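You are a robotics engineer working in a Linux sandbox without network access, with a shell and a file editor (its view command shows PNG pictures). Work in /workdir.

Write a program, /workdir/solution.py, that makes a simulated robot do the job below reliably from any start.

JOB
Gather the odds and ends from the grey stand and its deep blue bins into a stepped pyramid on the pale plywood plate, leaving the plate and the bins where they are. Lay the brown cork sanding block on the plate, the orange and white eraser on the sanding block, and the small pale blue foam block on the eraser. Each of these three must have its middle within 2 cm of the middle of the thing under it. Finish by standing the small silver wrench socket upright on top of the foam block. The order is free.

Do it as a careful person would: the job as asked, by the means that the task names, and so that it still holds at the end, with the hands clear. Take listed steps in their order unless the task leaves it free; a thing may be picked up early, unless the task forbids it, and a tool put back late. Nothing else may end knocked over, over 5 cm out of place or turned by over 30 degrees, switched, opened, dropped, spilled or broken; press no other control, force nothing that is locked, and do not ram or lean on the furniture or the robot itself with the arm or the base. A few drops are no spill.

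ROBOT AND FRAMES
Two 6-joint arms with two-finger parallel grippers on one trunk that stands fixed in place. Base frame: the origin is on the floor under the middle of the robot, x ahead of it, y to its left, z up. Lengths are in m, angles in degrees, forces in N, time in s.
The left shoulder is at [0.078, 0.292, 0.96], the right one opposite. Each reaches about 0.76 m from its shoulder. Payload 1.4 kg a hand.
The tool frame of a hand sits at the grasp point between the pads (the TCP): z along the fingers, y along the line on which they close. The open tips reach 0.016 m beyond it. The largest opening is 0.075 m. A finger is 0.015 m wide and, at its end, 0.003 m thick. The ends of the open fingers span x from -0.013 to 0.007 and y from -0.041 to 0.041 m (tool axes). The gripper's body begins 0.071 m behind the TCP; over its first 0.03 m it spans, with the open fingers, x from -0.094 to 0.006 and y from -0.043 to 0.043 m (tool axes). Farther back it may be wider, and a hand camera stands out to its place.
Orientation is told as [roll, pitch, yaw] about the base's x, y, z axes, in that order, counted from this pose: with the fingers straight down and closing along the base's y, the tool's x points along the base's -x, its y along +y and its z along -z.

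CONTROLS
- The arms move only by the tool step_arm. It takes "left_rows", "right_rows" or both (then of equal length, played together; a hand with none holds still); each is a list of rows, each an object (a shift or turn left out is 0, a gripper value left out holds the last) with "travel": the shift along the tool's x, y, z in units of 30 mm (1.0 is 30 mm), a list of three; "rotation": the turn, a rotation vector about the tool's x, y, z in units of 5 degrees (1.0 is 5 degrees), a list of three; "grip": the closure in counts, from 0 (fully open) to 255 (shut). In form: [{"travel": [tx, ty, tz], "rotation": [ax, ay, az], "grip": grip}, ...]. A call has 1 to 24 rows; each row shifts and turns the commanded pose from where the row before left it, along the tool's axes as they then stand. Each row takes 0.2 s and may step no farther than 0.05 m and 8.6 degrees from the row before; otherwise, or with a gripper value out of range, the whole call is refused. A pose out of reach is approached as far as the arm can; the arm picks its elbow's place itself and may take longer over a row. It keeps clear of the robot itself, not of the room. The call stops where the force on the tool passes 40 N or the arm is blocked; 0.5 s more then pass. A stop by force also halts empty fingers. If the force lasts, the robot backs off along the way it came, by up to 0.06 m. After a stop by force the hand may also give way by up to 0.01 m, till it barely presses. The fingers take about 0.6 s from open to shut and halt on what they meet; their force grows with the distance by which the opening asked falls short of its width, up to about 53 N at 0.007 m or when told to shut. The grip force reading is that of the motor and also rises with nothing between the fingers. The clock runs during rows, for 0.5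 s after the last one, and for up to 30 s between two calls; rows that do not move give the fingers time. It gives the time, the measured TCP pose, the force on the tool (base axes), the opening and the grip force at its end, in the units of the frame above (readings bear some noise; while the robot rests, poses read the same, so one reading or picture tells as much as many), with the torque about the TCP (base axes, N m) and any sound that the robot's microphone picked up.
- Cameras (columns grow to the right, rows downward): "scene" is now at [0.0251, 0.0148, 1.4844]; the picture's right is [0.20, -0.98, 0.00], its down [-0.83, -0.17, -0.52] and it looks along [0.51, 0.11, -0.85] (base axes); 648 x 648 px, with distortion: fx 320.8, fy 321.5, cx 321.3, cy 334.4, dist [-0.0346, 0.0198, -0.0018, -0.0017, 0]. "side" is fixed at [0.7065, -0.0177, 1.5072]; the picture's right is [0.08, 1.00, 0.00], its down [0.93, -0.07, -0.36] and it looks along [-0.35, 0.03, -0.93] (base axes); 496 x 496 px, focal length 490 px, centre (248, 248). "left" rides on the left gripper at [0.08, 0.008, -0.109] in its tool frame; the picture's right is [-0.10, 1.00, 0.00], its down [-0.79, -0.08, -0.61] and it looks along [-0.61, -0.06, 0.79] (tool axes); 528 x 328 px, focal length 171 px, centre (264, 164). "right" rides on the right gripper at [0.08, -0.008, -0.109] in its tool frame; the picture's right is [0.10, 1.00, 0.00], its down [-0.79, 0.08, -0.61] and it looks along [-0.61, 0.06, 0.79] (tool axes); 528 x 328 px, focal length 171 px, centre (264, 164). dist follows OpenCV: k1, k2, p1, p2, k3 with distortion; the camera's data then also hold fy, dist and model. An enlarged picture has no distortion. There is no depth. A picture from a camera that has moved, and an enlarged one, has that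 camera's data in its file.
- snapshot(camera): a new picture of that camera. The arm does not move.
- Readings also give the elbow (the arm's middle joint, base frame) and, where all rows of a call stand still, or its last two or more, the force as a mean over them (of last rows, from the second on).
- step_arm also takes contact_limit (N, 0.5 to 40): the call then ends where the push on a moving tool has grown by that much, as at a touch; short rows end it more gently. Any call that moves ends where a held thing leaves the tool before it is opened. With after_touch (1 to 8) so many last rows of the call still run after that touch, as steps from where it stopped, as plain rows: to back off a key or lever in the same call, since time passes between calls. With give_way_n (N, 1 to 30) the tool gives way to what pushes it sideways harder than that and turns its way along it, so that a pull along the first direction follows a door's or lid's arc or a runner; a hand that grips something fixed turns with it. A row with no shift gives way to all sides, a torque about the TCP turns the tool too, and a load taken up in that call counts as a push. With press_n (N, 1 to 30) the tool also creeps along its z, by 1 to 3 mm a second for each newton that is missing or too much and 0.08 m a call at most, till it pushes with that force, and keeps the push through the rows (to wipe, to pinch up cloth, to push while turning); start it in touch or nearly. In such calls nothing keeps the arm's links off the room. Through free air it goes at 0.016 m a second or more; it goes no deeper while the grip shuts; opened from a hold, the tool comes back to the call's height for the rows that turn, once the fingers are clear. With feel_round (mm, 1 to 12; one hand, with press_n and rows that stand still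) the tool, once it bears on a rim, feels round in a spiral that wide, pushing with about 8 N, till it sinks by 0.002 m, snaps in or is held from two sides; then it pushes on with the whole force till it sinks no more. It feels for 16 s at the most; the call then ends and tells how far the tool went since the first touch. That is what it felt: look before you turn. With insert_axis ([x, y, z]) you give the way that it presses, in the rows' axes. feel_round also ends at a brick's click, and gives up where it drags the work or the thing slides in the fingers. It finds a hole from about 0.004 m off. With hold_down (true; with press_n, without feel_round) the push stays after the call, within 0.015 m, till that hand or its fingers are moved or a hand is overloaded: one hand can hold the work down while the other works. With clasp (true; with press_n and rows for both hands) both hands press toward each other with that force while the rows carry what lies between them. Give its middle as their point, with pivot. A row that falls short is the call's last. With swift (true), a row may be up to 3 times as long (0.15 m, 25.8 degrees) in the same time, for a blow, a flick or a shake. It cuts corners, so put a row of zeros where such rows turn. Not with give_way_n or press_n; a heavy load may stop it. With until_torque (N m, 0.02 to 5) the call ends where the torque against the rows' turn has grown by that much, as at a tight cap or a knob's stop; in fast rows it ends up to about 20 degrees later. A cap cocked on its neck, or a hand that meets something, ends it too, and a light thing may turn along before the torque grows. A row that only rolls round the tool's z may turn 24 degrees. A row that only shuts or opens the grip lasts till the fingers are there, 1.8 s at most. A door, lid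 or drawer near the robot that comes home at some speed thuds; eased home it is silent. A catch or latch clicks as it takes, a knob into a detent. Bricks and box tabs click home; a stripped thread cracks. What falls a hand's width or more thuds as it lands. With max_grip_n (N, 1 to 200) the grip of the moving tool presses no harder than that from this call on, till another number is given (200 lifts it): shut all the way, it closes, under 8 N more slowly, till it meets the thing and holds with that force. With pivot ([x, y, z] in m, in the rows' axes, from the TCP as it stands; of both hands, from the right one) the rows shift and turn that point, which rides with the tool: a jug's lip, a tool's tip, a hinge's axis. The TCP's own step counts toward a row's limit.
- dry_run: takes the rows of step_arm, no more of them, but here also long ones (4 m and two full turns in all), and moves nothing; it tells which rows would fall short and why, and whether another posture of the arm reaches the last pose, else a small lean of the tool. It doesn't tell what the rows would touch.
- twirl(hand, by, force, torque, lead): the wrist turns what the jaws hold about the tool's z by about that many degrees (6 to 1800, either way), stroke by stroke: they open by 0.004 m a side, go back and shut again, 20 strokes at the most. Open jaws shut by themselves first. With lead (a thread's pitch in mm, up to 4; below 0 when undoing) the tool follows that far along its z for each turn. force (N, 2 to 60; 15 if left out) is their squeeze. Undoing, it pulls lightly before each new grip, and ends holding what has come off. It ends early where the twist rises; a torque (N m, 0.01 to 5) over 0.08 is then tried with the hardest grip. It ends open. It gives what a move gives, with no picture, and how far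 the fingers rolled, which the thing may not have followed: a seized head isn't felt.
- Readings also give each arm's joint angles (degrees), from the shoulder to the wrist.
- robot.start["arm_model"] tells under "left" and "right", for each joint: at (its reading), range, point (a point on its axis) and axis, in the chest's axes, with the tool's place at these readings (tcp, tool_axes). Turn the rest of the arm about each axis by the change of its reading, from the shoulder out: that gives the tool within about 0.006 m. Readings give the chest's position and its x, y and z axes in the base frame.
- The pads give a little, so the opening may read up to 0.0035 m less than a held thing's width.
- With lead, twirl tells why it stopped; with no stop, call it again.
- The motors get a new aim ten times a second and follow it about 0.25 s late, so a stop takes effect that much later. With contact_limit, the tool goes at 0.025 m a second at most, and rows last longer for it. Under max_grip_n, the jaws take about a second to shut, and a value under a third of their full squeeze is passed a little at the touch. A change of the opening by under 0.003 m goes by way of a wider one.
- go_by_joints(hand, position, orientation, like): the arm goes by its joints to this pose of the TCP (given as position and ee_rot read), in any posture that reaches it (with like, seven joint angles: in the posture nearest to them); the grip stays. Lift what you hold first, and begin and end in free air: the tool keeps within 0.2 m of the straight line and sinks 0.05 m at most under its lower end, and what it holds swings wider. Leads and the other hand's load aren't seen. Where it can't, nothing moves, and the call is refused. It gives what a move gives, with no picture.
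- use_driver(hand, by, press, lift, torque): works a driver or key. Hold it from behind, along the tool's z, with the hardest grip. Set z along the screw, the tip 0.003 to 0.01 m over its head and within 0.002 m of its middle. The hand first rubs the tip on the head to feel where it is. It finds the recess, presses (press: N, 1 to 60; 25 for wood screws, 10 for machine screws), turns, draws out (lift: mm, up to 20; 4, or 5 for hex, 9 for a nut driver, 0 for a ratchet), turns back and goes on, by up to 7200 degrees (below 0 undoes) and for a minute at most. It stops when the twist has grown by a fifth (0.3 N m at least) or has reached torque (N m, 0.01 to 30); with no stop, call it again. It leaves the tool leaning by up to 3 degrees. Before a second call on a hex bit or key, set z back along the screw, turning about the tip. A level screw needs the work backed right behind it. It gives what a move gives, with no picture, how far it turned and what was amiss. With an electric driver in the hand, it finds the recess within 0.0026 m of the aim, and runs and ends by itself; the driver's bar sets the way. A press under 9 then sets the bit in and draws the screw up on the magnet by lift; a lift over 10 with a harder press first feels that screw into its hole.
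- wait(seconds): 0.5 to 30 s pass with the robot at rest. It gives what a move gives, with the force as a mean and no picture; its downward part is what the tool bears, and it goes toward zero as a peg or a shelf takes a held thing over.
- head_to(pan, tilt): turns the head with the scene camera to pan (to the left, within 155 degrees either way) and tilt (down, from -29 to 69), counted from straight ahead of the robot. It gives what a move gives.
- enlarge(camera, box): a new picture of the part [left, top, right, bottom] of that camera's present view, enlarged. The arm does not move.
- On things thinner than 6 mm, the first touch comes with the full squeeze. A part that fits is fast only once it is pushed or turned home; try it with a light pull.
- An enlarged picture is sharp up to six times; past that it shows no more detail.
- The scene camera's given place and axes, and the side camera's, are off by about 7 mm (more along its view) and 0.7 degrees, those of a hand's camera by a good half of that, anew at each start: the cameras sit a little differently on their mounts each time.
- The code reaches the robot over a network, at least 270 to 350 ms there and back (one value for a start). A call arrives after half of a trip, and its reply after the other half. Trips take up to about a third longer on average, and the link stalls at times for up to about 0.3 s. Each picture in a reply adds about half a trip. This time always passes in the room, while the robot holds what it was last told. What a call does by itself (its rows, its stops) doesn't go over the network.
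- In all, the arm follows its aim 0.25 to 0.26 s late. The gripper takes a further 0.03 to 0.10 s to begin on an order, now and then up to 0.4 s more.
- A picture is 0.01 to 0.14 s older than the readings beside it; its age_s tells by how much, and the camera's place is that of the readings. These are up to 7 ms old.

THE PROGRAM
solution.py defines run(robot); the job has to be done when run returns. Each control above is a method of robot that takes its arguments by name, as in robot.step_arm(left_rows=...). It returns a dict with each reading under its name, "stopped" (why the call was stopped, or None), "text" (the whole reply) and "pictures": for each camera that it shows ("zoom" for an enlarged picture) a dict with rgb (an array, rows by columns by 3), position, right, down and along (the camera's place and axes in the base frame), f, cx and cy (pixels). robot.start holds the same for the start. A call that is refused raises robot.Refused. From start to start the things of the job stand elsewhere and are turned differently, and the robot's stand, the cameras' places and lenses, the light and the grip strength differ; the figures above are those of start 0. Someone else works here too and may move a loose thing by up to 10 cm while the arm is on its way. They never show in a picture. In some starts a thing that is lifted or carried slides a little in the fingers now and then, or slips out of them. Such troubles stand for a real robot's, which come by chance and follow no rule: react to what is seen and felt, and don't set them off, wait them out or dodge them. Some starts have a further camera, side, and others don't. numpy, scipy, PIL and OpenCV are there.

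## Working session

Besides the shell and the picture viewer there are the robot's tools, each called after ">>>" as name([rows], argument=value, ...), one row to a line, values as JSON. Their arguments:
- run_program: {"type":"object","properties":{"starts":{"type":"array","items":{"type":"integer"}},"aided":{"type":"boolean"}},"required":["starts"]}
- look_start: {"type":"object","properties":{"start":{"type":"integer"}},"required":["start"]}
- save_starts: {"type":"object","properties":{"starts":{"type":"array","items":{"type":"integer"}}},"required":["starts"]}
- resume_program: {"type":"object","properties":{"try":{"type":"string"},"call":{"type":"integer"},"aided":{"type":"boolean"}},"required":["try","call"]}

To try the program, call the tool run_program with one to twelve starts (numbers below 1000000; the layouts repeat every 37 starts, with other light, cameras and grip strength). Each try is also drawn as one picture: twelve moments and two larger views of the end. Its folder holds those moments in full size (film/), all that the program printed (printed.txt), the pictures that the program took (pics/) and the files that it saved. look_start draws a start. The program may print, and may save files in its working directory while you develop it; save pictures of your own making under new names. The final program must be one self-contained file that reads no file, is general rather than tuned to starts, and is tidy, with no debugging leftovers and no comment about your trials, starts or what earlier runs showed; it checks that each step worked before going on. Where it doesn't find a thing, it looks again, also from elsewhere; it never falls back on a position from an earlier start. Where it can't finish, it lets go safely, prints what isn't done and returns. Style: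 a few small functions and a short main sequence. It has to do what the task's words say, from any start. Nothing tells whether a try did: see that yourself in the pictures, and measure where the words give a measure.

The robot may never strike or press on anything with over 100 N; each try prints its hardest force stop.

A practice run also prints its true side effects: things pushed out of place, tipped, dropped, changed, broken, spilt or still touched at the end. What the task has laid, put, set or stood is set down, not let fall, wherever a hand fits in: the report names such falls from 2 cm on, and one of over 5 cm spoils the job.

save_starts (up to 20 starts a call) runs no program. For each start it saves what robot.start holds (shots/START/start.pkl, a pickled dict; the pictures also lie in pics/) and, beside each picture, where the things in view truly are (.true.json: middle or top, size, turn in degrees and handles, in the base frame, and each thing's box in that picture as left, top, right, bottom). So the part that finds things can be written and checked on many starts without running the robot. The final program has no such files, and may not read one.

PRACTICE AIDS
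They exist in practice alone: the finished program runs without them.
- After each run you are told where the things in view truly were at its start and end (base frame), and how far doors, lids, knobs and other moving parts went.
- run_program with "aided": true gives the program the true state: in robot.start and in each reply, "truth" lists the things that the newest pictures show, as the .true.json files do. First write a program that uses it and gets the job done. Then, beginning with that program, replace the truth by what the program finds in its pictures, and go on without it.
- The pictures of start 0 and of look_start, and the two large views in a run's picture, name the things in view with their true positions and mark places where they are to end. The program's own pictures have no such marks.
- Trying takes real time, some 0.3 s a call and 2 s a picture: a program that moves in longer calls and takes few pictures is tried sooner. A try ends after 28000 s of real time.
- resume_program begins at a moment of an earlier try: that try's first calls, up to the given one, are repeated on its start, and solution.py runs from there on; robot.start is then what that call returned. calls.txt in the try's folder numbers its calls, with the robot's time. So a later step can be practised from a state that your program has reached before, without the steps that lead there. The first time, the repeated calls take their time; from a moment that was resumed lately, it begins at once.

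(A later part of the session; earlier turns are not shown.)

```bash
cd /workdir && ls && wc -l src/*.py && cat src/a_base.py src/b_view.py
```

```text
base.py
base2.py
build.sh
cal.pkl
clr.py
col.py
collect6.py
dev.py
dry1.py
ed1.py
ed10.py
ed11.py
ed12.py
ed13.py
ed14.py
ed2.py
ed3.py
ed4.py
ed5.py
ed6.py
ed7.py
ed8.py
ed9.py
exp1.py
exp2.py
exp3.py
fr1.py
fr2.py
kin.py
lv.py
manh.py
o1.txt
o2.txt
ov.py
pics
plan0.py
raw.py
rep.py
room1.py
room2.py
room3.py
runs
shots
sk1.py
sk2.py
sk3.py
sk4.py
solution.py
src
src_old
src_v1
src_v2
src_v3
src_v4
src_v5
start0
summ.py
t1.py
t10.py
t11.py
t12.py
t13.py
t14.py
t15.py
t16.py
t17.py
t18.py
t19.py
t2.py
t20.py
t21.py
t22.py
t23.py
t24.py
t25.py
t26.py
t27.py
t28.py
t29.py
t3.py
t30.py
t31.py
t32.py
t33.py
t34.py
t35.py
t36.py
t37.py
t38.py
t39.py
t4.py
t5.py
t6.py
t7.py
t8.py
t9.py
tail.py
tools.py
tools_edit.py
tru.py
zoomv.py
  340 src/a_base.py
  217 src/b_view.py
  290 src/c_arm.py
  268 src/d_cell.py
  314 src/e_plan.py
  369 src/f_work.py
 1798 total
"""Stack cork block, eraser, foam block and wrench socket on the plywood plate.

The head camera surveys the stand. The hand cameras then guide every grip and every
set-down, and the same pictures calibrate the arms, whose readings are off by degrees.
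"""
import contextlib
import functools
import itertools
from collections import namedtuple

import cv2
import numpy as np
from scipy.spatial.transform import Rotation

UP = np.array([0.0, 0.0, 1.0])
STAND_TOP = 0.600
WORK_AREA = np.array([(0.20, -0.58), (0.82, 0.48)])
STACK = ["plate", "block", "eraser", "foam", "socket"]
SIZES = {"plate": (0.160, 0.090, 0.012), "block": (0.110, 0.062, 0.030),
         "eraser": (0.062, 0.022, 0.012), "foam": (0.035, 0.025, 0.022),
         "socket": (0.0185, 0.0185, 0.028), "bin": (0.235, 0.150, 0.125), "stand": (0.60, 0.64, 0.0)}
ROUNDING = {"plate": 0.0, "block": 0.003, "eraser": 0.001, "foam": 0.0005, "bin": 0.002}
BIN_FLOOR, BIN_WALL = 0.004, 0.003
# Boxes as (low corner, high corner). A bin's back wall has a ledge; its low front wall is at +x.
BIN_WALLS = [((-0.1175, -0.075, -0.0625), (0.1175, -0.072, 0.0625)),
             ((-0.1175, 0.072, -0.0625), (0.1175, 0.075, 0.0625)),
             ((-0.1175, -0.075, -0.0625), (-0.1145, 0.075, 0.0625)),
             ((-0.1175, -0.075, 0.045), (-0.109, 0.075, 0.0625)),
             ((0.1135, -0.075, -0.0625), (0.1175, 0.075, 0.0))]
TRAY = ((0.172, -0.161, 0.0), (0.28, 0.083, 0.075))  # from the foot of the far bin, turned by 11 degrees
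BENCH = ((0.19, -0.025, 0.0), (1.0, 0.5, 0.14))  # this and the next two from the middle of the stand
RACK = ((-0.8, 0.335, -0.6), (0.3, 1.0, 0.33))
WALL = ((-1.0, -1.5, -0.6), (1.0, -0.57, 1.5))
TRUNK = ((-0.5, -0.5, 0.0), (0.166, 0.5, 1.0))  # this and the next in the base frame
BELOW = ((-1.0, -1.5, 0.0), (1.5, 1.5, STAND_TOP))

WIDEST = 0.075
FINGERS_DOWN = np.diag([-1.0, 1.0, -1.0])
# Sections of a finger in the tool frame: z, least x, greatest x, thickness.
FINGER = np.array([(0.016, -0.010, 0.005, 0.0043), (-0.008, -0.028, 0.005, 0.0081),
                   (-0.02, -0.037, 0.005, 0.0123), (-0.04, -0.058, 0.006, 0.0197),
                   (-0.06, -0.094, 0.007, 0.026), (-0.075, -0.094, 0.007, 0.026)])


class Trouble(Exception):
    """A step did not work out."""


# ---------------------------------------------------------------- geometry

def turn(vector):
    return Rotation.from_rotvec(vector).as_matrix()


def turn_vector(matrix):
    return Rotation.from_matrix(matrix).as_rotvec()


def about(axis, degrees):
    """Rotation, or rotations, about the x (0), y (1) or z (2) axis."""
    angle, i, j = np.radians(degrees), (axis + 1) % 3, (axis + 2) % 3
    matrix = np.zeros(np.shape(angle) + (3, 3))
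    matrix[..., axis, axis] = 1.0
    matrix[..., i, i] = matrix[..., j, j] = np.cos(angle)
    matrix[..., j, i], matrix[..., i, j] = np.sin(angle), -np.sin(angle)
    return matrix


def length(v):
    return np.linalg.norm(v, axis=-1)


def unit(v):
    return v / np.maximum(length(v), 1e-12)[..., None]


def ramp(value, zero, one):
    return np.clip((value - zero) / (one - zero), 0.0, 1.0)


def grid(*axes):
    return np.stack(np.meshgrid(*axes, indexing="ij"), -1).reshape(-1, len(axes)).astype(float)


def pose_of(position=(0, 0, 0), axes=np.eye(3)):
    """The 4 x 4 matrix, or matrices, of a pose."""
    position, axes = np.asarray(position, float), np.asarray(axes, float)
    pose = np.zeros(np.broadcast_shapes(position.shape[:-1], axes.shape[:-2]) + (4, 4))
    pose[..., :3, :3], pose[..., :3, 3], pose[..., 3, 3] = axes, position, 1.0
    return pose


def apply(pose, points):
    return np.asarray(points) @ np.swapaxes(pose[..., :3, :3], -1, -2) + pose[..., None, :3, 3]


def nudged(pose, twist):
    """The pose shifted by twist[:3] and turned about its own origin by twist[3:]."""
    return pose_of(pose[..., :3, 3] + twist[..., :3], turn(twist[..., 3:]) @ pose[..., :3, :3])


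def raised(pose, height, slant=0.0):
    """The pose lifted; past the first 25 mm it also drifts sideways by `slant` times the height."""
    return pose_of(pose[..., :3, 3] + height * UP + np.maximum(height - 0.025, 0) * slant, pose[..., :3, :3])


def twist_between(a, b):
    rotation = b[..., :3, :3] @ np.swapaxes(a[..., :3, :3], -1, -2)
    return np.concatenate([b[..., :3, 3] - a[..., :3, 3], turn_vector(rotation)], -1)


def straight(a, b, count=20):
    return nudged(a, np.linspace(0, 1, count)[:, None] * twist_between(a, b))


def lever(arm):
    """Turns a twist about one point into the same motion told about a point `arm` away."""
    matrix = np.eye(6)
    matrix[:3, 3:] = np.cross(np.eye(3), arm).T
    return matrix


def spread(shift, height, tilt, yaw):
    """Covariance of a twist from standard deviations in metres and degrees."""
    return np.diag(np.r_[shift, shift, height, np.radians([tilt, tilt, yaw])] ** 2)


def placed(pose, spans, grow=0.0):
    """Boxes, each (pose, half size), from their low and high corners in a frame."""
    return [(pose @ pose_of(np.add(low, high) / 2), np.subtract(high, low) / 2 + grow) for low, high in spans]


def hidden_by(boxes, eye, points):
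    """Which points lie behind or inside one of the boxes."""
    hidden = np.zeros(len(points), bool)
    for pose, half in boxes:
        start = (eye - pose[:3, 3]) @ pose[:3, :3]
        way = (points - eye) @ pose[:3, :3] + 1e-12
        a, b = (-half - start) / way, (half - start) / way
        enter, leave = np.minimum(a, b).max(1), np.maximum(a, b).min(1)
        hidden |= (enter < leave) & (enter < 1) & (leave > 0)
    return hidden


def distance_to(boxes, points):
    """Distance of each point from the nearest box; negative inside."""
    least = np.ones(points.shape[:-1], np.float32)
    low, high = points.reshape(-1, 3).min(0), points.reshape(-1, 3).max(0)
    for pose, half in boxes:
        reach = np.abs(pose[:3, :3]) @ half + 0.04
        if np.all(pose[:3, 3] + reach > low) and np.all(pose[:3, 3] - reach < high):
            x, y, z = (np.abs(points @ np.float32(axis) - float(pose[:3, 3] @ axis)) - float(size)
                       for axis, size in zip(pose[:3, :3].T, half))
            outside = np.sqrt(np.maximum(x, 0) ** 2 + np.maximum(y, 0) ** 2 + np.maximum(z, 0) ** 2)
            least = np.minimum(least, outside + np.minimum(np.maximum(np.maximum(x, y), z), 0))
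    return least


# ---------------------------------------------------------------- shapes

class Thing:
    """A box of known size. The pose is that of its middle."""

    def __init__(self, kind, pose):
        self.kind, self.pose = kind, pose
        self.half = np.array(SIZES[kind]) / 2

    def correct(self, twist):
        self.pose = nudged(self.pose, twist)

    @property
    def colour(self):
        return self.kind

    @property
    def middle(self):
        return self.pose[:3, 3]

    @property
    def top(self):
        return self.middle[2] + self.extent(UP)

    @property
    def foot(self):
        return self.middle[2] - self.extent(UP)

    def extent(self, way):
        """How far it reaches from its middle in a direction."""
        return np.abs(way @ self.pose[:3, :3]) @ self.half

    def covers(self, points, margin=0.0):
        """Whether it is over or under the points."""
        offset = (points - self.middle) * (1, 1, 0)
        return np.all(np.abs(offset @ self.pose[:3, :3]) < self.half + margin, -1)

    def boxes(self, grow=0.0):
        return [(self.pose, self.half + grow)]

    def outline(self, eye, pose):
        """Short pieces (n x 2 x 3) of the edges seen from eye and, on the silhouette, the way out."""
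        pieces, outward = [], []
        for a, b, out in self.edges((eye - pose[:3, 3]) @ pose[:3, :3]):
            cuts = np.linspace(a, b, int(np.clip(length(b - a) / 0.012, 1, 6)) + 1)
            pieces += list(zip(cuts, cuts[1:]))
            outward += [out] * (len(cuts) - 1)
        return apply(pose, np.array(pieces)), np.array(outward) @ pose[:3, :3].T

    def edges(self, eye):
        radius = ROUNDING[self.kind]
        for along, signs in itertools.product(range(3), grid((-1, 1), (-1, 1))):
            normals = np.eye(3)[[(along + 1) % 3, (along + 2) % 3]] * signs[:, None]
            corner, way = normals.sum(0), np.eye(3)[along]
            middle = corner * (self.half - radius)
            facing = normals @ (eye - middle) > 0
            if facing.any() and not (facing.all() and self.kind == "block"):
                out = corner if facing.all() else np.cross(way, eye - middle)
                middle = middle + radius * unit(out) * np.sign(out @ corner)
                reach = way * (self.half - radius - 0.001)
                yield middle - reach, middle + reach, corner * (not facing.all())

    def marks(self, eye, pose, gap):
        """Points that should show its own colour from eye, and points that should not."""
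        pieces, outward = self.outline(eye, pose)
        outer = outward.any(1)
        a, b = pieces[outer, 0], pieces[outer, 1]
        out = unit(np.cross(b - a, eye - a))
        out *= np.sign((outward[outer] * out).sum(1, keepdims=True))
        depth = min(0.012, 0.7 * np.median(self.half))
        return [np.vstack([a + part * (b - a) + side * (gap + away * depth) * out
                           for part, away in ((0.2, 0.0), (0.8, 0.35), (0.5, 1.0))]) for side in (-1, 1)]

    def neutral_marks(self):
        """Points in its own frame that must look white or grey."""
        return np.zeros((0, 3))


class Eraser(Thing):
    """White at its +x end, with an orange sleeve round the rest."""

    def edges(self, eye):
        yield from super().edges(eye)
        for face, across in (np.eye(3)[[1, 2]], np.eye(3)[[2, 1]]):
            if abs(eye @ face) - self.half @ face > 0.2 * length(eye):
                middle = self.half * (np.sign(eye @ face) * face + (0.29, 0, 0))
                yield middle - 0.7 * self.half * across, middle + 0.7 * self.half * across, np.zeros(3)

    def marks(self, eye, pose, gap):
        inside, outside = super().marks(eye, pose, gap)
        along = (inside - pose[:3, 3]) @ pose[:3, 0] / self.half[0]
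        return inside[along < 0.2], np.vstack([outside, inside[along > 0.5]])

    def neutral_marks(self):
        return self.half * grid((0.6, 0.8), (-0.4, 0, 0.4), [0])


class Bin(Thing):
    """An open box with a low front wall."""

    def boxes(self, grow=0.0):
        return placed(self.pose, BIN_WALLS, grow)

    def edges(self, eye):
        for a, b, out in super().edges(np.r_[eye[:2], max(eye[2], self.half[2] + 0.001)]):
            low_rim = min(a[2], b[2]) > 0 and min(a[0], b[0]) > 0
            yield (a * (1, 1, 0), b * (1, 1, 0), out) if low_rim else (a, b, out)


class Stand(Thing):
    """The stand's top, known by its far right corner. Its boxes are the bench and the tray at its far side."""

    def __init__(self, bins):
        near, far = sorted((other.middle for other in bins), key=length)
        axes = about(2, np.degrees(np.arctan2(*(far - near)[1::-1])))
        super().__init__("stand", pose_of(axes @ (far @ axes[:, 0] + 0.025, 0.11, STAND_TOP), axes))
        self.far_bin = pose_of(np.r_[far[:2], STAND_TOP], about(2, 11) @ axes)

    def boxes(self, grow=0.0):
        return placed(self.pose, [BENCH], grow) + placed(self.far_bin, [TRAY], grow)

    def edges(self, eye):
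        corner = self.half * (1, -1, 0)
        yield corner, corner - (0.35, 0, 0), np.array([0, -1, 0])
        yield corner, corner + (0, 0.17, 0), np.array([1, 0, 0])


class Tube(Thing):
    """The socket: a cylinder along z. Upright it shows a dark hole, on its side only glints."""

    @property
    def colour(self):
        return "hole" if abs(self.pose[2, 2]) > 0.6 else "glint"

    def extent(self, way):
        local = np.abs(way @ self.pose[:3, :3])
        return self.half[0] * np.hypot(local[0], local[1]) + self.half[2] * local[2]

    def edges(self, eye):
        radius, end = self.half[0], UP * self.half[2] * np.sign(eye[2])
        ring = about(2, np.degrees(np.arctan2(eye[1], eye[0])) + np.arange(-90, 271, 30))[:, :, 0]
        end_in_view = abs(eye[2]) - self.half[2] > 0.2 * length(eye)
        for k, (a, b) in enumerate(zip(1.02 * radius * ring, 1.02 * radius * ring[1:])):
            if k < 6:
                yield a - end, b - end, a - end
            if k < 6 or end_in_view:
                yield a + end, b + end, (a + end) * (k >= 6 or not end_in_view)
            if end_in_view:
                yield 0.76 * a + end, 0.76 * b + end, 0 * a
        for side in ring[[0, 6]] * radius:
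            yield side - 0.9 * end, side + 0.9 * end, side

    def neutral_marks(self):
        return grid([0], [0], (-0.008, -0.003, 0.003, 0.008))

    def marks(self, eye, pose, gap):
        if self.colour == "glint":
            return super().marks(eye, pose, 0.003)[0], super().marks(eye, pose, 0.012)[1]
        end = UP * self.half[2] * np.sign((eye - pose[:3, 3]) @ pose[:3, 2])
        ring = about(2, np.arange(0, 360, 20))[:, :, 0]
        return [apply(pose, np.vstack([radius * ring for radius in radii]) + end)
                for radii in ((0.002, 0.005), (0.0085, 0.012))]


class Fingers(Thing):
    """Both fingers as the hand's own camera sees them."""

    def __init__(self, opening, pose):
        self.kind, self.pose, self.half = "fingers", pose, np.full(3, 0.004)
        z, back, front, thickness = FINGER.T
        sections = [np.c_[x, opening / 2 + y, z] for x in (back, front) for y in (0 * z + 0.001, thickness)]
        self.corners = np.array([np.multiply(sections, (1, side, 1)) for side in (1, -1)])

    def edges(self, eye):
        for (inner, _, tip, outer), out in zip(self.corners, np.array([(0, 1, 0), (0, -1, 0)])):
            yield tip[0] - 0.001 * out, outer[0] - 0.001 * out, UP
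            yield from ((a, b, -out) for a, b in zip(inner, inner[1:3]))
            yield from ((a, b, out) for a, b in zip(outer, outer[1:4]))


def make_thing(kind, pose):
    return {"bin": Bin, "eraser": Eraser, "socket": Tube}.get(kind, Thing)(kind, pose)


# ---------------------------------------------------------------- pictures

Fit = namedtuple("Fit", "twist information contrast strength")
NO_FIT = Fit(np.zeros(6), np.zeros((6, 6)), 0.0, 0.0)
BIN_SHADE = np.float32([(0.0, 0.0), (-0.06, 0.17)])  # shift of red and blue in plain light and deep in a bin


def sample(image, pixels):
    """Bilinear samples of an image; NaN outside it."""
    flat = np.asarray(pixels, np.float32).reshape(-1, 2)
    padded = np.vstack([flat, np.zeros((-len(flat) % 512 + 512, 2), np.float32)]).reshape(-1, 512, 2)
    values = cv2.remap(image, padded, None, cv2.INTER_LINEAR, borderValue=(np.nan,) * 4)
    return values.reshape((-1,) + image.shape[2:])[:len(flat)].reshape(np.shape(pixels)[:-1] + image.shape[2:])


def mean_of_known(values, axis, least):
    """Mean that skips NaN; NaN itself where fewer than `least` values are known."""
    known = np.isfinite(values).sum(axis)
    return np.where(known >= least, np.nansum(values, axis) / np.maximum(known, 1), np.nan)


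def busyness(image, scale):
    """0 where the image is smooth or has straight edges only, about 1 where edges run all ways."""
    slopes = np.array(np.gradient(image[..., 0]))
    down, right = slopes / (np.hypot(*slopes) + 0.04)
    a, b, c = (cv2.GaussianBlur(part, (0, 0), 0.004 * scale) for part in (down ** 2, down * right, right ** 2))
    return 3 * np.sqrt(np.maximum((a + c) / 2 - np.hypot((a - c) / 2, b), 0))[..., None]


def camera_pose(picture):
    left, _, right = np.linalg.svd(np.array([picture["right"], picture["down"], picture["along"]]).T)
    return pose_of(picture["position"], left @ right)


class View:
    """One picture with the best known pose of its camera (x right, y down, z ahead)."""

    def __init__(self, picture, pose):
        self.pose, self.focal = pose, picture["f"]
        self.centre = np.array([picture["cx"], picture["cy"]]) - 0.5
        self.rgb = np.array(picture["rgb"], np.float32)
        self.masked = np.zeros(self.rgb.shape[:2], np.uint8)
        self.shades, self.logs, self.maps = None, None, {}
        self.usual_scale = 0.9 * self.focal / max(self.eye[2] - STAND_TOP, 0.1)

    @property
    def eye(self):
        return self.pose[:3, 3]

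    def pixels(self, points):
        local = (points - self.eye) @ self.pose[:3, :3]
        return local[..., :2] / np.maximum(local[..., 2:], 1e-4) * self.focal + self.centre

    def scale(self, point):
        """Pixels per metre at a point."""
        return self.focal / max((point - self.eye) @ self.pose[:3, 2], 0.02)

    def mask(self, points):
        """Ignore the part of the picture that these points enclose."""
        hull = cv2.convexHull(np.int32(np.clip(self.pixels(points), -4000, 4000).round()))
        cv2.fillConvexPoly(self.masked, hull, 1)
        cv2.polylines(self.masked, [hull], True, 1, 5)
        for image in (self.shades, self.logs):
            image[self.masked > 0] = np.nan
        self.maps = {}

    def balance(self, spot, white):
        """Takes out the colour cast, judged by the grey stand near a spot. Gives that cast."""
        near = np.linspace(-0.16, 0.16, 40)
        colours = sample(cv2.blur(self.rgb, (3, 3)), self.pixels(grid(spot[0] + near, spot[1] + near, [STAND_TOP])))
        colours = colours[np.nan_to_num(colours[:, 1]) > 90]
        tints = colours / colours[:, 1:2]
        for window in (0.14, 0.08, 0.05):
            alike = tints[np.abs(tints / (np.ones(3) if white is None else white) - 1).max(1) < window]
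            if len(alike) > 150:
                white = np.median(alike, 0)
        rgb = self.rgb / np.float32(1.0 if white is None else white)
        grey = rgb.mean(2, keepdims=True)
        self.shades = cv2.GaussianBlur(np.dstack([grey, 2 * (rgb - grey)]), (0, 0), 0.6)
        self.logs = np.log(cv2.GaussianBlur(rgb, (0, 0), 1.0) + 1)
        return white

    def likeness(self, kind):
        """For each pixel and each kind of light, how much its colour is that of this kind of thing."""
        if kind not in self.maps:
            light, shades = self.logs[..., 1:2], BIN_SHADE[:2 if kind in ("block", "foam", "white") else 1]
            red, blue = self.logs[..., :1] - light - shades[:, 0], self.logs[..., 2:] - light - shades[:, 1]
            self.maps[kind] = np.float32({
                "plate": lambda: ramp(blue, -0.08, -0.16) * ramp(red, 0.21, 0.15),
                "block": lambda: ramp(blue, -0.18, -0.3) * ramp(red, 0.13, 0.2),
                "eraser": lambda: ramp(red, 0.26, 0.38) * ramp(blue, 0.15, -0.05),
                "foam": lambda: ramp(red, -0.03, -0.07) * ramp(blue, 0.26, 0.14) * ramp(blue, -0.12, -0.04),
                "bin": lambda: ramp(blue - red, 0.08, 0.2) * ramp(blue + 2 * red, 0.5, 0.3),
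                "stand": lambda: light - 2 * np.hypot(red, blue),
                "fingers": lambda: -light - 2 * np.hypot(red, blue),
                "white": lambda: ramp(np.hypot(red, blue), 0.3, 0.18),
                "hole": lambda: -light - 2 * np.maximum(blue - red, 0) + (light - 5) * ramp(red - blue, 0.3, 0.5),
                "glint": lambda: busyness(light, self.usual_scale),
            }[kind]())
        return self.maps[kind]

    def contrast(self, kind, inside, outside):
        """How much more the inside pixels look like this kind than the outside ones, row by row."""
        a, b = (mean_of_known(sample(self.likeness(kind), pixels), -2, max(6, 0.25 * pixels.shape[-2]))
                for pixels in (inside, outside))
        return np.nan_to_num(a - b).max(-1)


def best_twist(score, start, doubt, prior, weight, count):
    """Random search round `start` for the twist with the best score that the prior allows."""
    chance, shape, inverse = np.random.default_rng(0), np.linalg.cholesky(doubt).T, np.linalg.inv(prior)
    for size in (1.0, 0.6, 0.35, 0.2):
        tries = start + size * np.vstack([np.zeros(6), chance.normal(size=(count, 6)) @ shape])
        scores = score(tries)
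        index = np.argmax(scores - weight * ((tries @ inverse) * tries).sum(1))
        start = tries[index]
    return start, scores[index]


def in_view(view, points, boxes):
    return np.isfinite(sample(view.shades, view.pixels(points))[:, 0]) & ~hidden_by(boxes, view.eye, points)


def colour_fit(view, thing, boxes, prior):
    """Moves the thing until it covers its own colour in the picture. Gives (twist, contrast)."""
    scale = view.scale(thing.middle)
    marks = [points[in_view(view, points, boxes)] for points in thing.marks(view.eye, thing.pose, 1.5 / scale)]
    if min(map(len, marks)) < 8:
        return np.zeros(6), 0.0
    across = np.hstack([view.pose[:3, :2].T, np.zeros((2, 3))])
    reach = 3 * np.sqrt(np.linalg.eigvalsh(across @ prior @ across.T).max()) + 0.002
    shifts = grid(*[np.linspace(-reach, reach, 2 * int(np.clip(reach / 0.002, 2, 22)) + 1)] * 2)
    contrast = view.contrast(thing.colour, *(view.pixels(points) + scale * shifts[:, None] for points in marks))
    shift = shifts[np.argmax(contrast - 0.08 * (length(shifts) / reach) ** 2)]
    start = prior @ across.T @ np.linalg.solve(across @ prior @ across.T + 1e-7 * np.eye(2), shift)
    doubt = np.linalg.inv(np.linalg.inv(prior) + across.T @ across / min(0.006, 0.3 * np.median(thing.half)) ** 2)

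    def score(twists):
        moves = nudged(pose_of(thing.middle), twists)
        return view.contrast(thing.colour, *(view.pixels(apply(moves, points - thing.middle)) for points in marks))

    return best_twist(score, start, doubt, prior, 0.004, 200)


def edge_profiles(view, thing, pose, boxes, offsets):
    """Edge strength across each visible piece of the outline, and how a twist moves each piece."""
    pieces, _ = thing.outline(view.eye, pose)
    middles, ends = pieces.mean(1), view.pixels(pieces)
    way = ends[:, 1] - ends[:, 0]
    across = unit(way)[:, ::-1] * (1, -1)
    marks = ends[:, None, 0] + np.linspace(0.08, 0.92, 7)[:, None] * way[:, None]
    steps = np.r_[offsets[0] - np.array([1.0, 0.5]), offsets, offsets[-1] + np.array([0.5, 1.0])]
    shades = mean_of_known(sample(view.shades, marks[:, None] + steps[:, None, None] * across[:, None, None]), 2, 4)
    step = length(shades[:, 4:] - shades[:, :-4]) / (np.nan_to_num(shades[..., 0]).max(1)[:, None] + 25)
    seen = np.isfinite(step[:, np.abs(offsets) <= 1]).all(1) & (length(way) > 1.5)
    seen &= ((middles - view.eye) @ view.pose[:3, 2] > 0.02) & ~hidden_by(boxes, view.eye, middles)
    shift = np.stack([((view.pixels(middles + 1e-5 * e) - view.pixels(middles)) * across).sum(1) * 1e5
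                      for e in np.eye(3)], 1)
    step = np.nan_to_num(step[seen])
    return step / (step + 0.15), np.hstack([shift, np.cross(middles - pose[:3, 3], shift)])[seen]


def nearest_peaks(profiles, offsets, expected):
    """Place and height of the strongest peak of each profile near where it is expected."""
    before, here, after = profiles[:, :-2], profiles[:, 1:-1], profiles[:, 2:]
    is_peak = (here >= before) & (here > after) & (before > 0) & (after > 0)
    nearness = np.exp(-0.5 * ((offsets[1:-1] - expected[:, None]) / 1.5) ** 2)
    at = np.arange(len(profiles)), np.argmax(here * is_peak * nearness, 1)
    part = 0.5 * (after[at] - before[at]) / np.maximum(2 * here[at] - before[at] - after[at], 1e-6)
    return offsets[1:-1][at[1]] + 0.5 * np.clip(part, -0.5, 0.5), here[at] * is_peak[at]


def edge_step(profiles, motion, offsets, twist, prior, blur):
    """One round of laying the outline on the edges. Gives (twist, information, edge strength)."""
    inverse, rows = np.linalg.inv(prior), np.arange(len(profiles))

    def score(twists):
        cells = np.round(2 * ((twists - twist) @ motion.T - offsets[0])).astype(int)
        return np.pad(profiles, ((0, 0), (1, 1)))[rows, np.clip(cells + 1, 0, len(offsets) + 1)].sum(1)

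    doubt = np.linalg.inv(inverse + 4 * motion.T @ motion / (len(motion) * offsets[-1] ** 2))
    change = best_twist(score, twist, doubt, prior, 0.12, 400)[0] - twist
    peaks, heights = nearest_peaks(profiles, offsets, motion @ change)
    for _ in range(4):
        weights = ramp(heights, 0.15, 0.5) / blur ** 2 / (1 + ((peaks - motion @ change) / (1.5 * blur)) ** 2)
        information = motion.T @ (motion * weights[:, None])
        change = np.linalg.solve(inverse + information, motion.T @ (weights * peaks) - inverse @ twist)
    return twist + change, information / 2, np.mean(heights * (np.abs(peaks - motion @ change) < 2 * blur))


def edge_fit(view, thing, boxes, prior, twist, contrast):
    scale = view.scale(thing.middle)
    blur = np.hypot(0.45, scale * (0.002 if thing.kind == "bin" else 0.0006))
    for width in (2.0 + 0.002 * scale, 1.5 + 0.0007 * scale):
        offsets = np.arange(-np.ceil(2 * width), np.ceil(2 * width) + 1) / 2
        profiles, motion = edge_profiles(view, thing, nudged(thing.pose, twist), boxes, offsets)
        if len(profiles) < 3:
            return NO_FIT
        twist, information, strength = edge_step(profiles, motion, offsets, twist, prior, blur)
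    return Fit(twist, information, contrast, strength)


def fit(view, thing, boxes, prior):
    """Finds the twist, of covariance `prior`, that lays the thing on its image; boxes may hide it."""
    twist, contrast = colour_fit(view, thing, boxes, prior)
    found = edge_fit(view, thing, boxes, prior, twist, contrast) if contrast > 0.2 else NO_FIT
    if thing.colour == "hole" and contrast < 0.5:
        # Close under the hand the rim mirrors the dark fingers, and only sharp edges tell.
        by_edges = edge_fit(view, thing, boxes, prior, np.zeros(6), 0.5)
        found = by_edges if by_edges.strength > max(0.48, found.strength - 0.05) else found
    neutral = apply(nudged(thing.pose, found.twist), thing.neutral_marks())
    neutral = view.pixels(neutral[in_view(view, neutral, boxes)])
    if len(neutral) > 2 and np.nan_to_num(sample(view.likeness("white"), neutral)).mean(0).max() < 0.3:
        return NO_FIT
    return found
```

```bash
cd /workdir && cat src/c_arm.py
```

```text
# ---------------------------------------------------------------- arms and cameras

class Linkage:
    """Kinematics of one arm in degrees: a yaw, three pitches, a yaw and a roll."""
    AXES = (2, 1, 1, 1, 2, 0)
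    LEAST_BEND = 7.0

    def __init__(self, start, hand):
        model, joints = start["arm_model"][hand], [0, 1, 3, 4, 5, 6]
        points, axes, ranges, at = (np.array(model[key])[joints] for key in ("point", "axis", "range", "at"))
        chest = pose_of(start["chest position"], np.transpose(start["chest axes"]))
        points, axes = apply(chest, points), unit(axes @ chest[:3, :3].T)
        tool = chest @ pose_of(model["tcp"], np.transpose(model["tool_axes"]))
        wrist = points[4] + axes[4] * ((points[5] - points[4]) @ axes[4])
        self.base = np.r_[points[0, :2], points[1, 2]]
        self.links = np.r_[0, length(np.diff([self.base, *points[1:4], wrist], axis=0)), 0]
        self.to_tool = pose_of(axes=about(1, 90)) @ pose_of((tool[:3, 3] - wrist) @ tool[:3, :3])
        angles = self.angles(tool)
        signs = np.sign((self.motions(angles)[3:].T * axes).sum(1))
        self.limits = np.sort(angles[:, None] + signs[:, None] * (ranges - at[:, None]), 1)
        self.limits[2, 0] = max(self.limits[2, 0], self.LEAST_BEND)

    def frames(self, angles):
        steps = [pose_of((link, 0, 0), about(axis, angles[..., k]))
                 for k, (link, axis) in enumerate(zip(self.links, self.AXES))]
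        return list(itertools.accumulate([pose_of(self.base)] + steps, np.matmul))[1:]

    def pose(self, angles):
        return self.frames(angles)[-1] @ self.to_tool

    def motions(self, angles):
        """The tool's twist for one degree of each joint, as columns."""
        frames, tool = self.frames(angles), self.pose(angles)[:3, 3]
        axes = np.array([frame[:3, axis] for frame, axis in zip(frames, self.AXES)])
        return np.radians(np.hstack([np.cross(axes, [tool - frame[:3, 3] for frame in frames]), axes])).T

    def angles(self, pose):
        """Joint angles for tool poses; the elbow comes out straight where one is out of reach."""
        _, offset, upper, fore, short, _ = self.links
        wrist = pose @ np.linalg.inv(self.to_tool)
        x, y, z = (wrist[..., k, 3] - self.base[k] for k in range(3))
        yaw = np.arctan2(y, x)
        local = about(2, -np.degrees(yaw)) @ wrist[..., :3, :3]
        pitch = np.pi / 2 - np.arctan2(local[..., 0, 0], -local[..., 2, 0])
        out, down = np.hypot(x, y) - offset - short * np.cos(pitch), -z - short * np.sin(pitch)
        bend = np.arccos(np.clip((out ** 2 + down ** 2 - upper ** 2 - fore ** 2) / (2 * upper * fore), -1, 1))
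        shoulder = np.arctan2(down, out) - np.arctan2(fore * np.sin(bend), upper + fore * np.cos(bend))
        return np.degrees(np.stack([yaw, shoulder, bend, pitch - shoulder - bend,
                                    np.arcsin(np.clip(local[..., 1, 0], -1, 1)),
                                    np.arctan2(-local[..., 1, 2], local[..., 1, 1])], -1))

    def margin(self, angles):
        """Degrees to the nearest limit. The wrist must also stay ahead of the trunk or above it."""
        wrist = self.frames(angles)[3][..., :3, 3] - TRUNK[1]
        return np.minimum(300 * np.maximum(wrist[..., 0] - 0.049, wrist[..., 2]),
                          np.minimum(angles - self.limits[:, 0], self.limits[:, 1] - angles).min(-1))


class Unknown:
    """Six numbers that the pictures reveal bit by bit."""

    def __init__(self):
        self.value = np.zeros(6)

    def correct(self, change):
        self.value = self.value + change


class Belief:
    """Kalman filter over the things' poses and the robot's errors, six numbers to a part."""

    def __init__(self):
        self.slots, self.covariance = {}, np.zeros((0, 0))

    def loosen(self, part, covariance, keep=1.0):
        """Adds doubt about a part, after keeping only so much of its former error."""
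        if part not in self.slots:
            self.slots[part] = slice(len(self.covariance), len(self.covariance) + 6)
            self.covariance = np.pad(self.covariance, (0, 6))
        slot = self.slots[part]
        self.covariance[slot] *= keep
        self.covariance[:, slot] *= keep
        self.covariance[slot, slot] += covariance

    def matrix(self, links):
        matrix = np.zeros((6, len(self.covariance)))
        for part, link in links.items():
            matrix[:, self.slots[part]] = link
        return matrix

    def doubt(self, links):
        """Covariance of a twist that depends on the parts through the matrices in `links`."""
        return self.matrix(links) @ self.covariance @ self.matrix(links).T

    def update(self, links, prior, found):
        shared = self.covariance @ self.matrix(links).T
        change = shared @ np.linalg.solve(prior, found.twist)
        gain = found.information @ np.linalg.inv(np.eye(6) + prior @ found.information)
        self.covariance = self.covariance - shared @ (gain + gain.T) @ shared.T / 2
        for part, slot in self.slots.items():
            part.correct(change[slot])


def enlarged(robot, camera, pose, points):
    """An enlarged picture of the part of a camera's view that holds these points."""
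    picture = robot.start["pictures"][camera]
    pixels, (rows, columns) = View(picture, pose).pixels(points), picture["rgb"].shape[:2]
    half = int(np.clip(np.ptp(pixels, axis=0).max() / 2, rows / 12, rows // 2))
    x, y = np.clip((pixels.min(0) + pixels.max(0)) / 2, half, (columns - half, rows - half)).astype(int).tolist()
    return robot.enlarge(camera=camera, box=[x - half, y - half, x + half, y + half])["pictures"]["zoom"]


class Head:
    """The head camera."""

    def __init__(self, robot, belief):
        self.robot, self.error, self.white = robot, Unknown(), None
        belief.loosen(self.error, spread(0.007, 0.009, 0.6, 0.6))

    def camera(self):
        return nudged(camera_pose(self.robot.start["pictures"]["scene"]), self.error.value)

    def camera_errors(self):
        return {self.error: np.eye(6)}

    def close_up(self, points):
        view = View(enlarged(self.robot, "scene", self.camera(), points), self.camera())
        self.white = view.balance(points.mean(0), self.white)
        return view


class Arm:
    """One arm: where it truly is, and how to get it to a true pose in spite of its friction."""
    FRICTION = np.array([0.23, 0.85, 0.4, 0.3, 0.27, 0.27])  # degrees that a joint stops short
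    STRETCH = np.array([0, -0.5, 1, -0.5, 0, 0])  # a motion that a nearly straight arm reads poorly
    DRIFT = spread(0.0025, 0.0025, 0.5, 0.5)  # the part of its error that changes with posture

    def __init__(self, robot, hand, belief):
        self.robot, self.hand, self.belief = robot, hand, belief
        self.side = 1 if hand == "left" else -1
        self.linkage = Linkage(robot.start, hand)
        self.offsets, self.drift = Unknown(), Unknown()
        self.read(robot.start)
        self.aim = self.angles
        self.ways, self.friction, self.sag = np.zeros(6), self.FRICTION, np.zeros(6)
        self.held, self.shut, self.white, self.mount_known, self.snags = None, False, None, False, []
        picture = robot.start["pictures"][hand]
        self.mount = np.linalg.inv(self.linkage.pose(self.angles)) @ camera_pose(picture)
        self.view(picture, WORK_AREA.mean(0))
        self.forget_errors()

    def forget_errors(self):
        """The joints' offsets tilt the hand by degrees but shift the fingertips only a little."""
        places = pose_of(grid((0.35, 0.55), [0.15 * self.side], [0.65]), FINGERS_DOWN)
        shifts = np.vstack([self.linkage.motions(angles)[:3] for angles in self.linkage.angles(places)])
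        information = np.diag(np.array([1.0, 2.0, 3.0, 4.0, 2.0, 2.0]) ** -2) + shifts.T @ shifts / 0.009 ** 2
        for part, covariance in ((self.offsets, np.linalg.inv(information)), (self.drift, self.DRIFT)):
            part.value = np.zeros(6)
            self.belief.loosen(part, covariance, keep=0.0)

    def read(self, reply):
        axes = Rotation.from_euler("xyz", reply[self.hand + "_ee_rot"], degrees=True).as_matrix() @ FINGERS_DOWN
        self.angles = self.linkage.angles(pose_of(reply[self.hand + "_position"], axes))
        self.opening = reply[self.hand + "_grip_width"]

    def pose_at(self, angles):
        """The tool's true pose at these joint readings."""
        return nudged(self.linkage.pose(angles + self.offsets.value), self.drift.value)

    def angles_for(self, pose):
        return self.linkage.angles(nudged(pose, -self.drift.value)) - self.offsets.value

    def margin(self, pose):
        """Degrees between the joints and their limits at true poses; negative out of reach."""
        angles = self.angles_for(pose)
        return np.minimum(self.linkage.margin(angles), angles[..., 2] + self.offsets.value[2] - Linkage.LEAST_BEND)

    def pose(self):
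        return self.pose_at(self.angles)

    def camera(self):
        return self.pose() @ self.mount

    def camera_errors(self):
        to_camera = lever(self.pose()[:3, :3] @ self.mount[:3, 3])
        return {self.offsets: to_camera @ self.linkage.motions(self.angles + self.offsets.value), self.drift: to_camera}

    def view(self, picture, spot):
        """The hand camera's picture in the tool frame. The open fingers tell how the camera sits."""
        view = View(picture, self.camera())
        self.white = view.balance(spot, self.white)
        view.pose, fingers = self.mount, Fingers(self.opening, pose_of())
        if not self.mount_known and self.opening > WIDEST - 0.002 and view.focal < 250:
            link = -lever(-view.eye)
            found = fit(view, fingers, [], link @ spread(0.0035, 0.0035, 0.4, 0.4) @ link.T)
            self.mount_known = found.strength > 0.55
            if self.mount_known:
                view.pose = self.mount = nudged(self.mount, np.linalg.solve(link, found.twist))
        for finger in fingers.corners:
            view.mask(finger[:, :4].reshape(-1, 3))
            view.mask(finger[:, 3:].reshape(-1, 3))
        view.mask(grid((-0.094, 0.007), (-0.05, 0.05), (-0.058, -0.16)))
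        return view

    def close_up(self, points):
        view = self.view(enlarged(self.robot, self.hand, self.camera(), points), points.mean(0))
        self.hide_load(view)
        return view

    def hide_load(self, view):
        """Masks the held thing in a view in the tool frame, and takes that view into the base frame."""
        if self.held:
            view.mask(apply(self.held.pose, grid(*[(-1, 1)] * 3) * self.held.half))
        view.pose = self.camera()

    def step(self, rows, **options):
        """Plays rows. Gives why the robot stopped early, if it did."""
        for first in range(0, len(rows), 24):
            before = self.angles
            reply = self.robot.step_arm(**{self.hand + "_rows": rows[first:first + 24]}, **options)
            self.read(reply)
            keep = np.exp(-np.abs(self.angles - before).max() / 50)
            self.drift.value *= keep
            self.belief.loosen(self.drift, (1 - keep ** 2) * self.DRIFT, keep)
            if reply["stopped"] or "out of reach" in reply["text"]:
                self.aim = self.angles + self.sag
                return reply["stopped"] or "out of reach"
        return None

    def rows_along(self, aims, pace):
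        """Rows that take the command through these joint angles at `pace` metres a row."""
        poses = self.linkage.pose(aims)
        twists = twist_between(poses[:-1], poses[1:])
        effort = np.r_[0, np.maximum(length(twists[:, :3]) / pace, length(twists[:, 3:]) / 0.125).cumsum()]
        marks = np.linspace(0, effort[-1], int(effort[-1]) + 2)
        poses = self.linkage.pose(np.stack([np.interp(marks, effort, joint) for joint in aims.T], 1))
        return [{"travel": (step[:3, 3] / 0.03).tolist(), "rotation": np.degrees(turn_vector(step[:3, :3]) / 5).tolist()}
                for step in np.linalg.inv(poses[:-1]) @ poses[1:]]

    def follow(self, path, pace=0.03, free=True):
        """Moves through joint readings. Each joint is led by its friction, learnt in free air."""
        aims = [self.aim]
        for before, angles in zip([self.angles, *path], path):
            self.ways = np.clip(self.ways + (angles - before) / 0.08, -1, 1)
            aims.append(np.clip(angles + self.ways * self.friction + self.sag, *(self.linkage.limits + (-3, 0)).T))
        self.aim = aims[-1]
        stopped = self.step(self.rows_along(np.array(aims), pace) + [{}])
        goal = self.pose_at(path[-1])
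        if stopped or (free and length((goal - self.pose())[:3, 3]) > 0.03):
            if not self.has_lost_load():
                self.snags.append(goal)
            raise Trouble(f"the {self.hand} arm stopped: {stopped or 'held up'}")
        miss = path[-1] - self.angles
        miss -= ramp(self.angles[2], 35, 15) * miss[2] * self.STRETCH
        if free and np.abs(miss).max() < 2.5:
            self.sag = self.sag + 0.5 * miss
            self.friction = np.clip(self.friction + 0.2 * miss * self.ways, 0.3 * self.FRICTION, 1.6 * self.FRICTION)

    def move(self, goal, pace=0.015, free=True):
        """Straight to a true pose."""
        path = straight(self.pose(), goal)
        if self.margin(path[-1]) < -2:
            raise Trouble(f"the {self.hand} arm cannot reach there")
        self.follow(self.angles_for(path[1:]), pace, free)

    def settle(self, goal, tolerance, free=True):
        """Corrects until the tool is within `tolerance` of the goal sideways, twice that in height."""
        for _ in range(4):
            if length((self.pose() - goal)[:3, 3] * (1, 1, 0.5)) < tolerance:
                break
            self.move(goal, free=free)

    def dread(self, poses):
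        """Cost of poses that are like those which the hand has failed to get to."""
        cost = np.zeros(poses.shape[:-2])
        for snag in self.snags:
            apart = length((poses - snag)[..., :2, 3]) / 0.04, length(length((poses - snag)[..., :3, :3])) / 0.5
            cost += 2.5 * np.exp(-np.hypot(*apart) ** 2)
        return cost

    def has_lost_load(self):
        return self.held is not None and self.opening < self.held.half.min()

    def grip(self, opening, force=200):
        self.shut = opening == 0
        stopped = self.step([{"grip": round(255 * (1 - opening / WIDEST))}, {}], max_grip_n=force)
        if stopped:
            raise Trouble(f"the {self.hand} fingers stopped: {stopped}")
```

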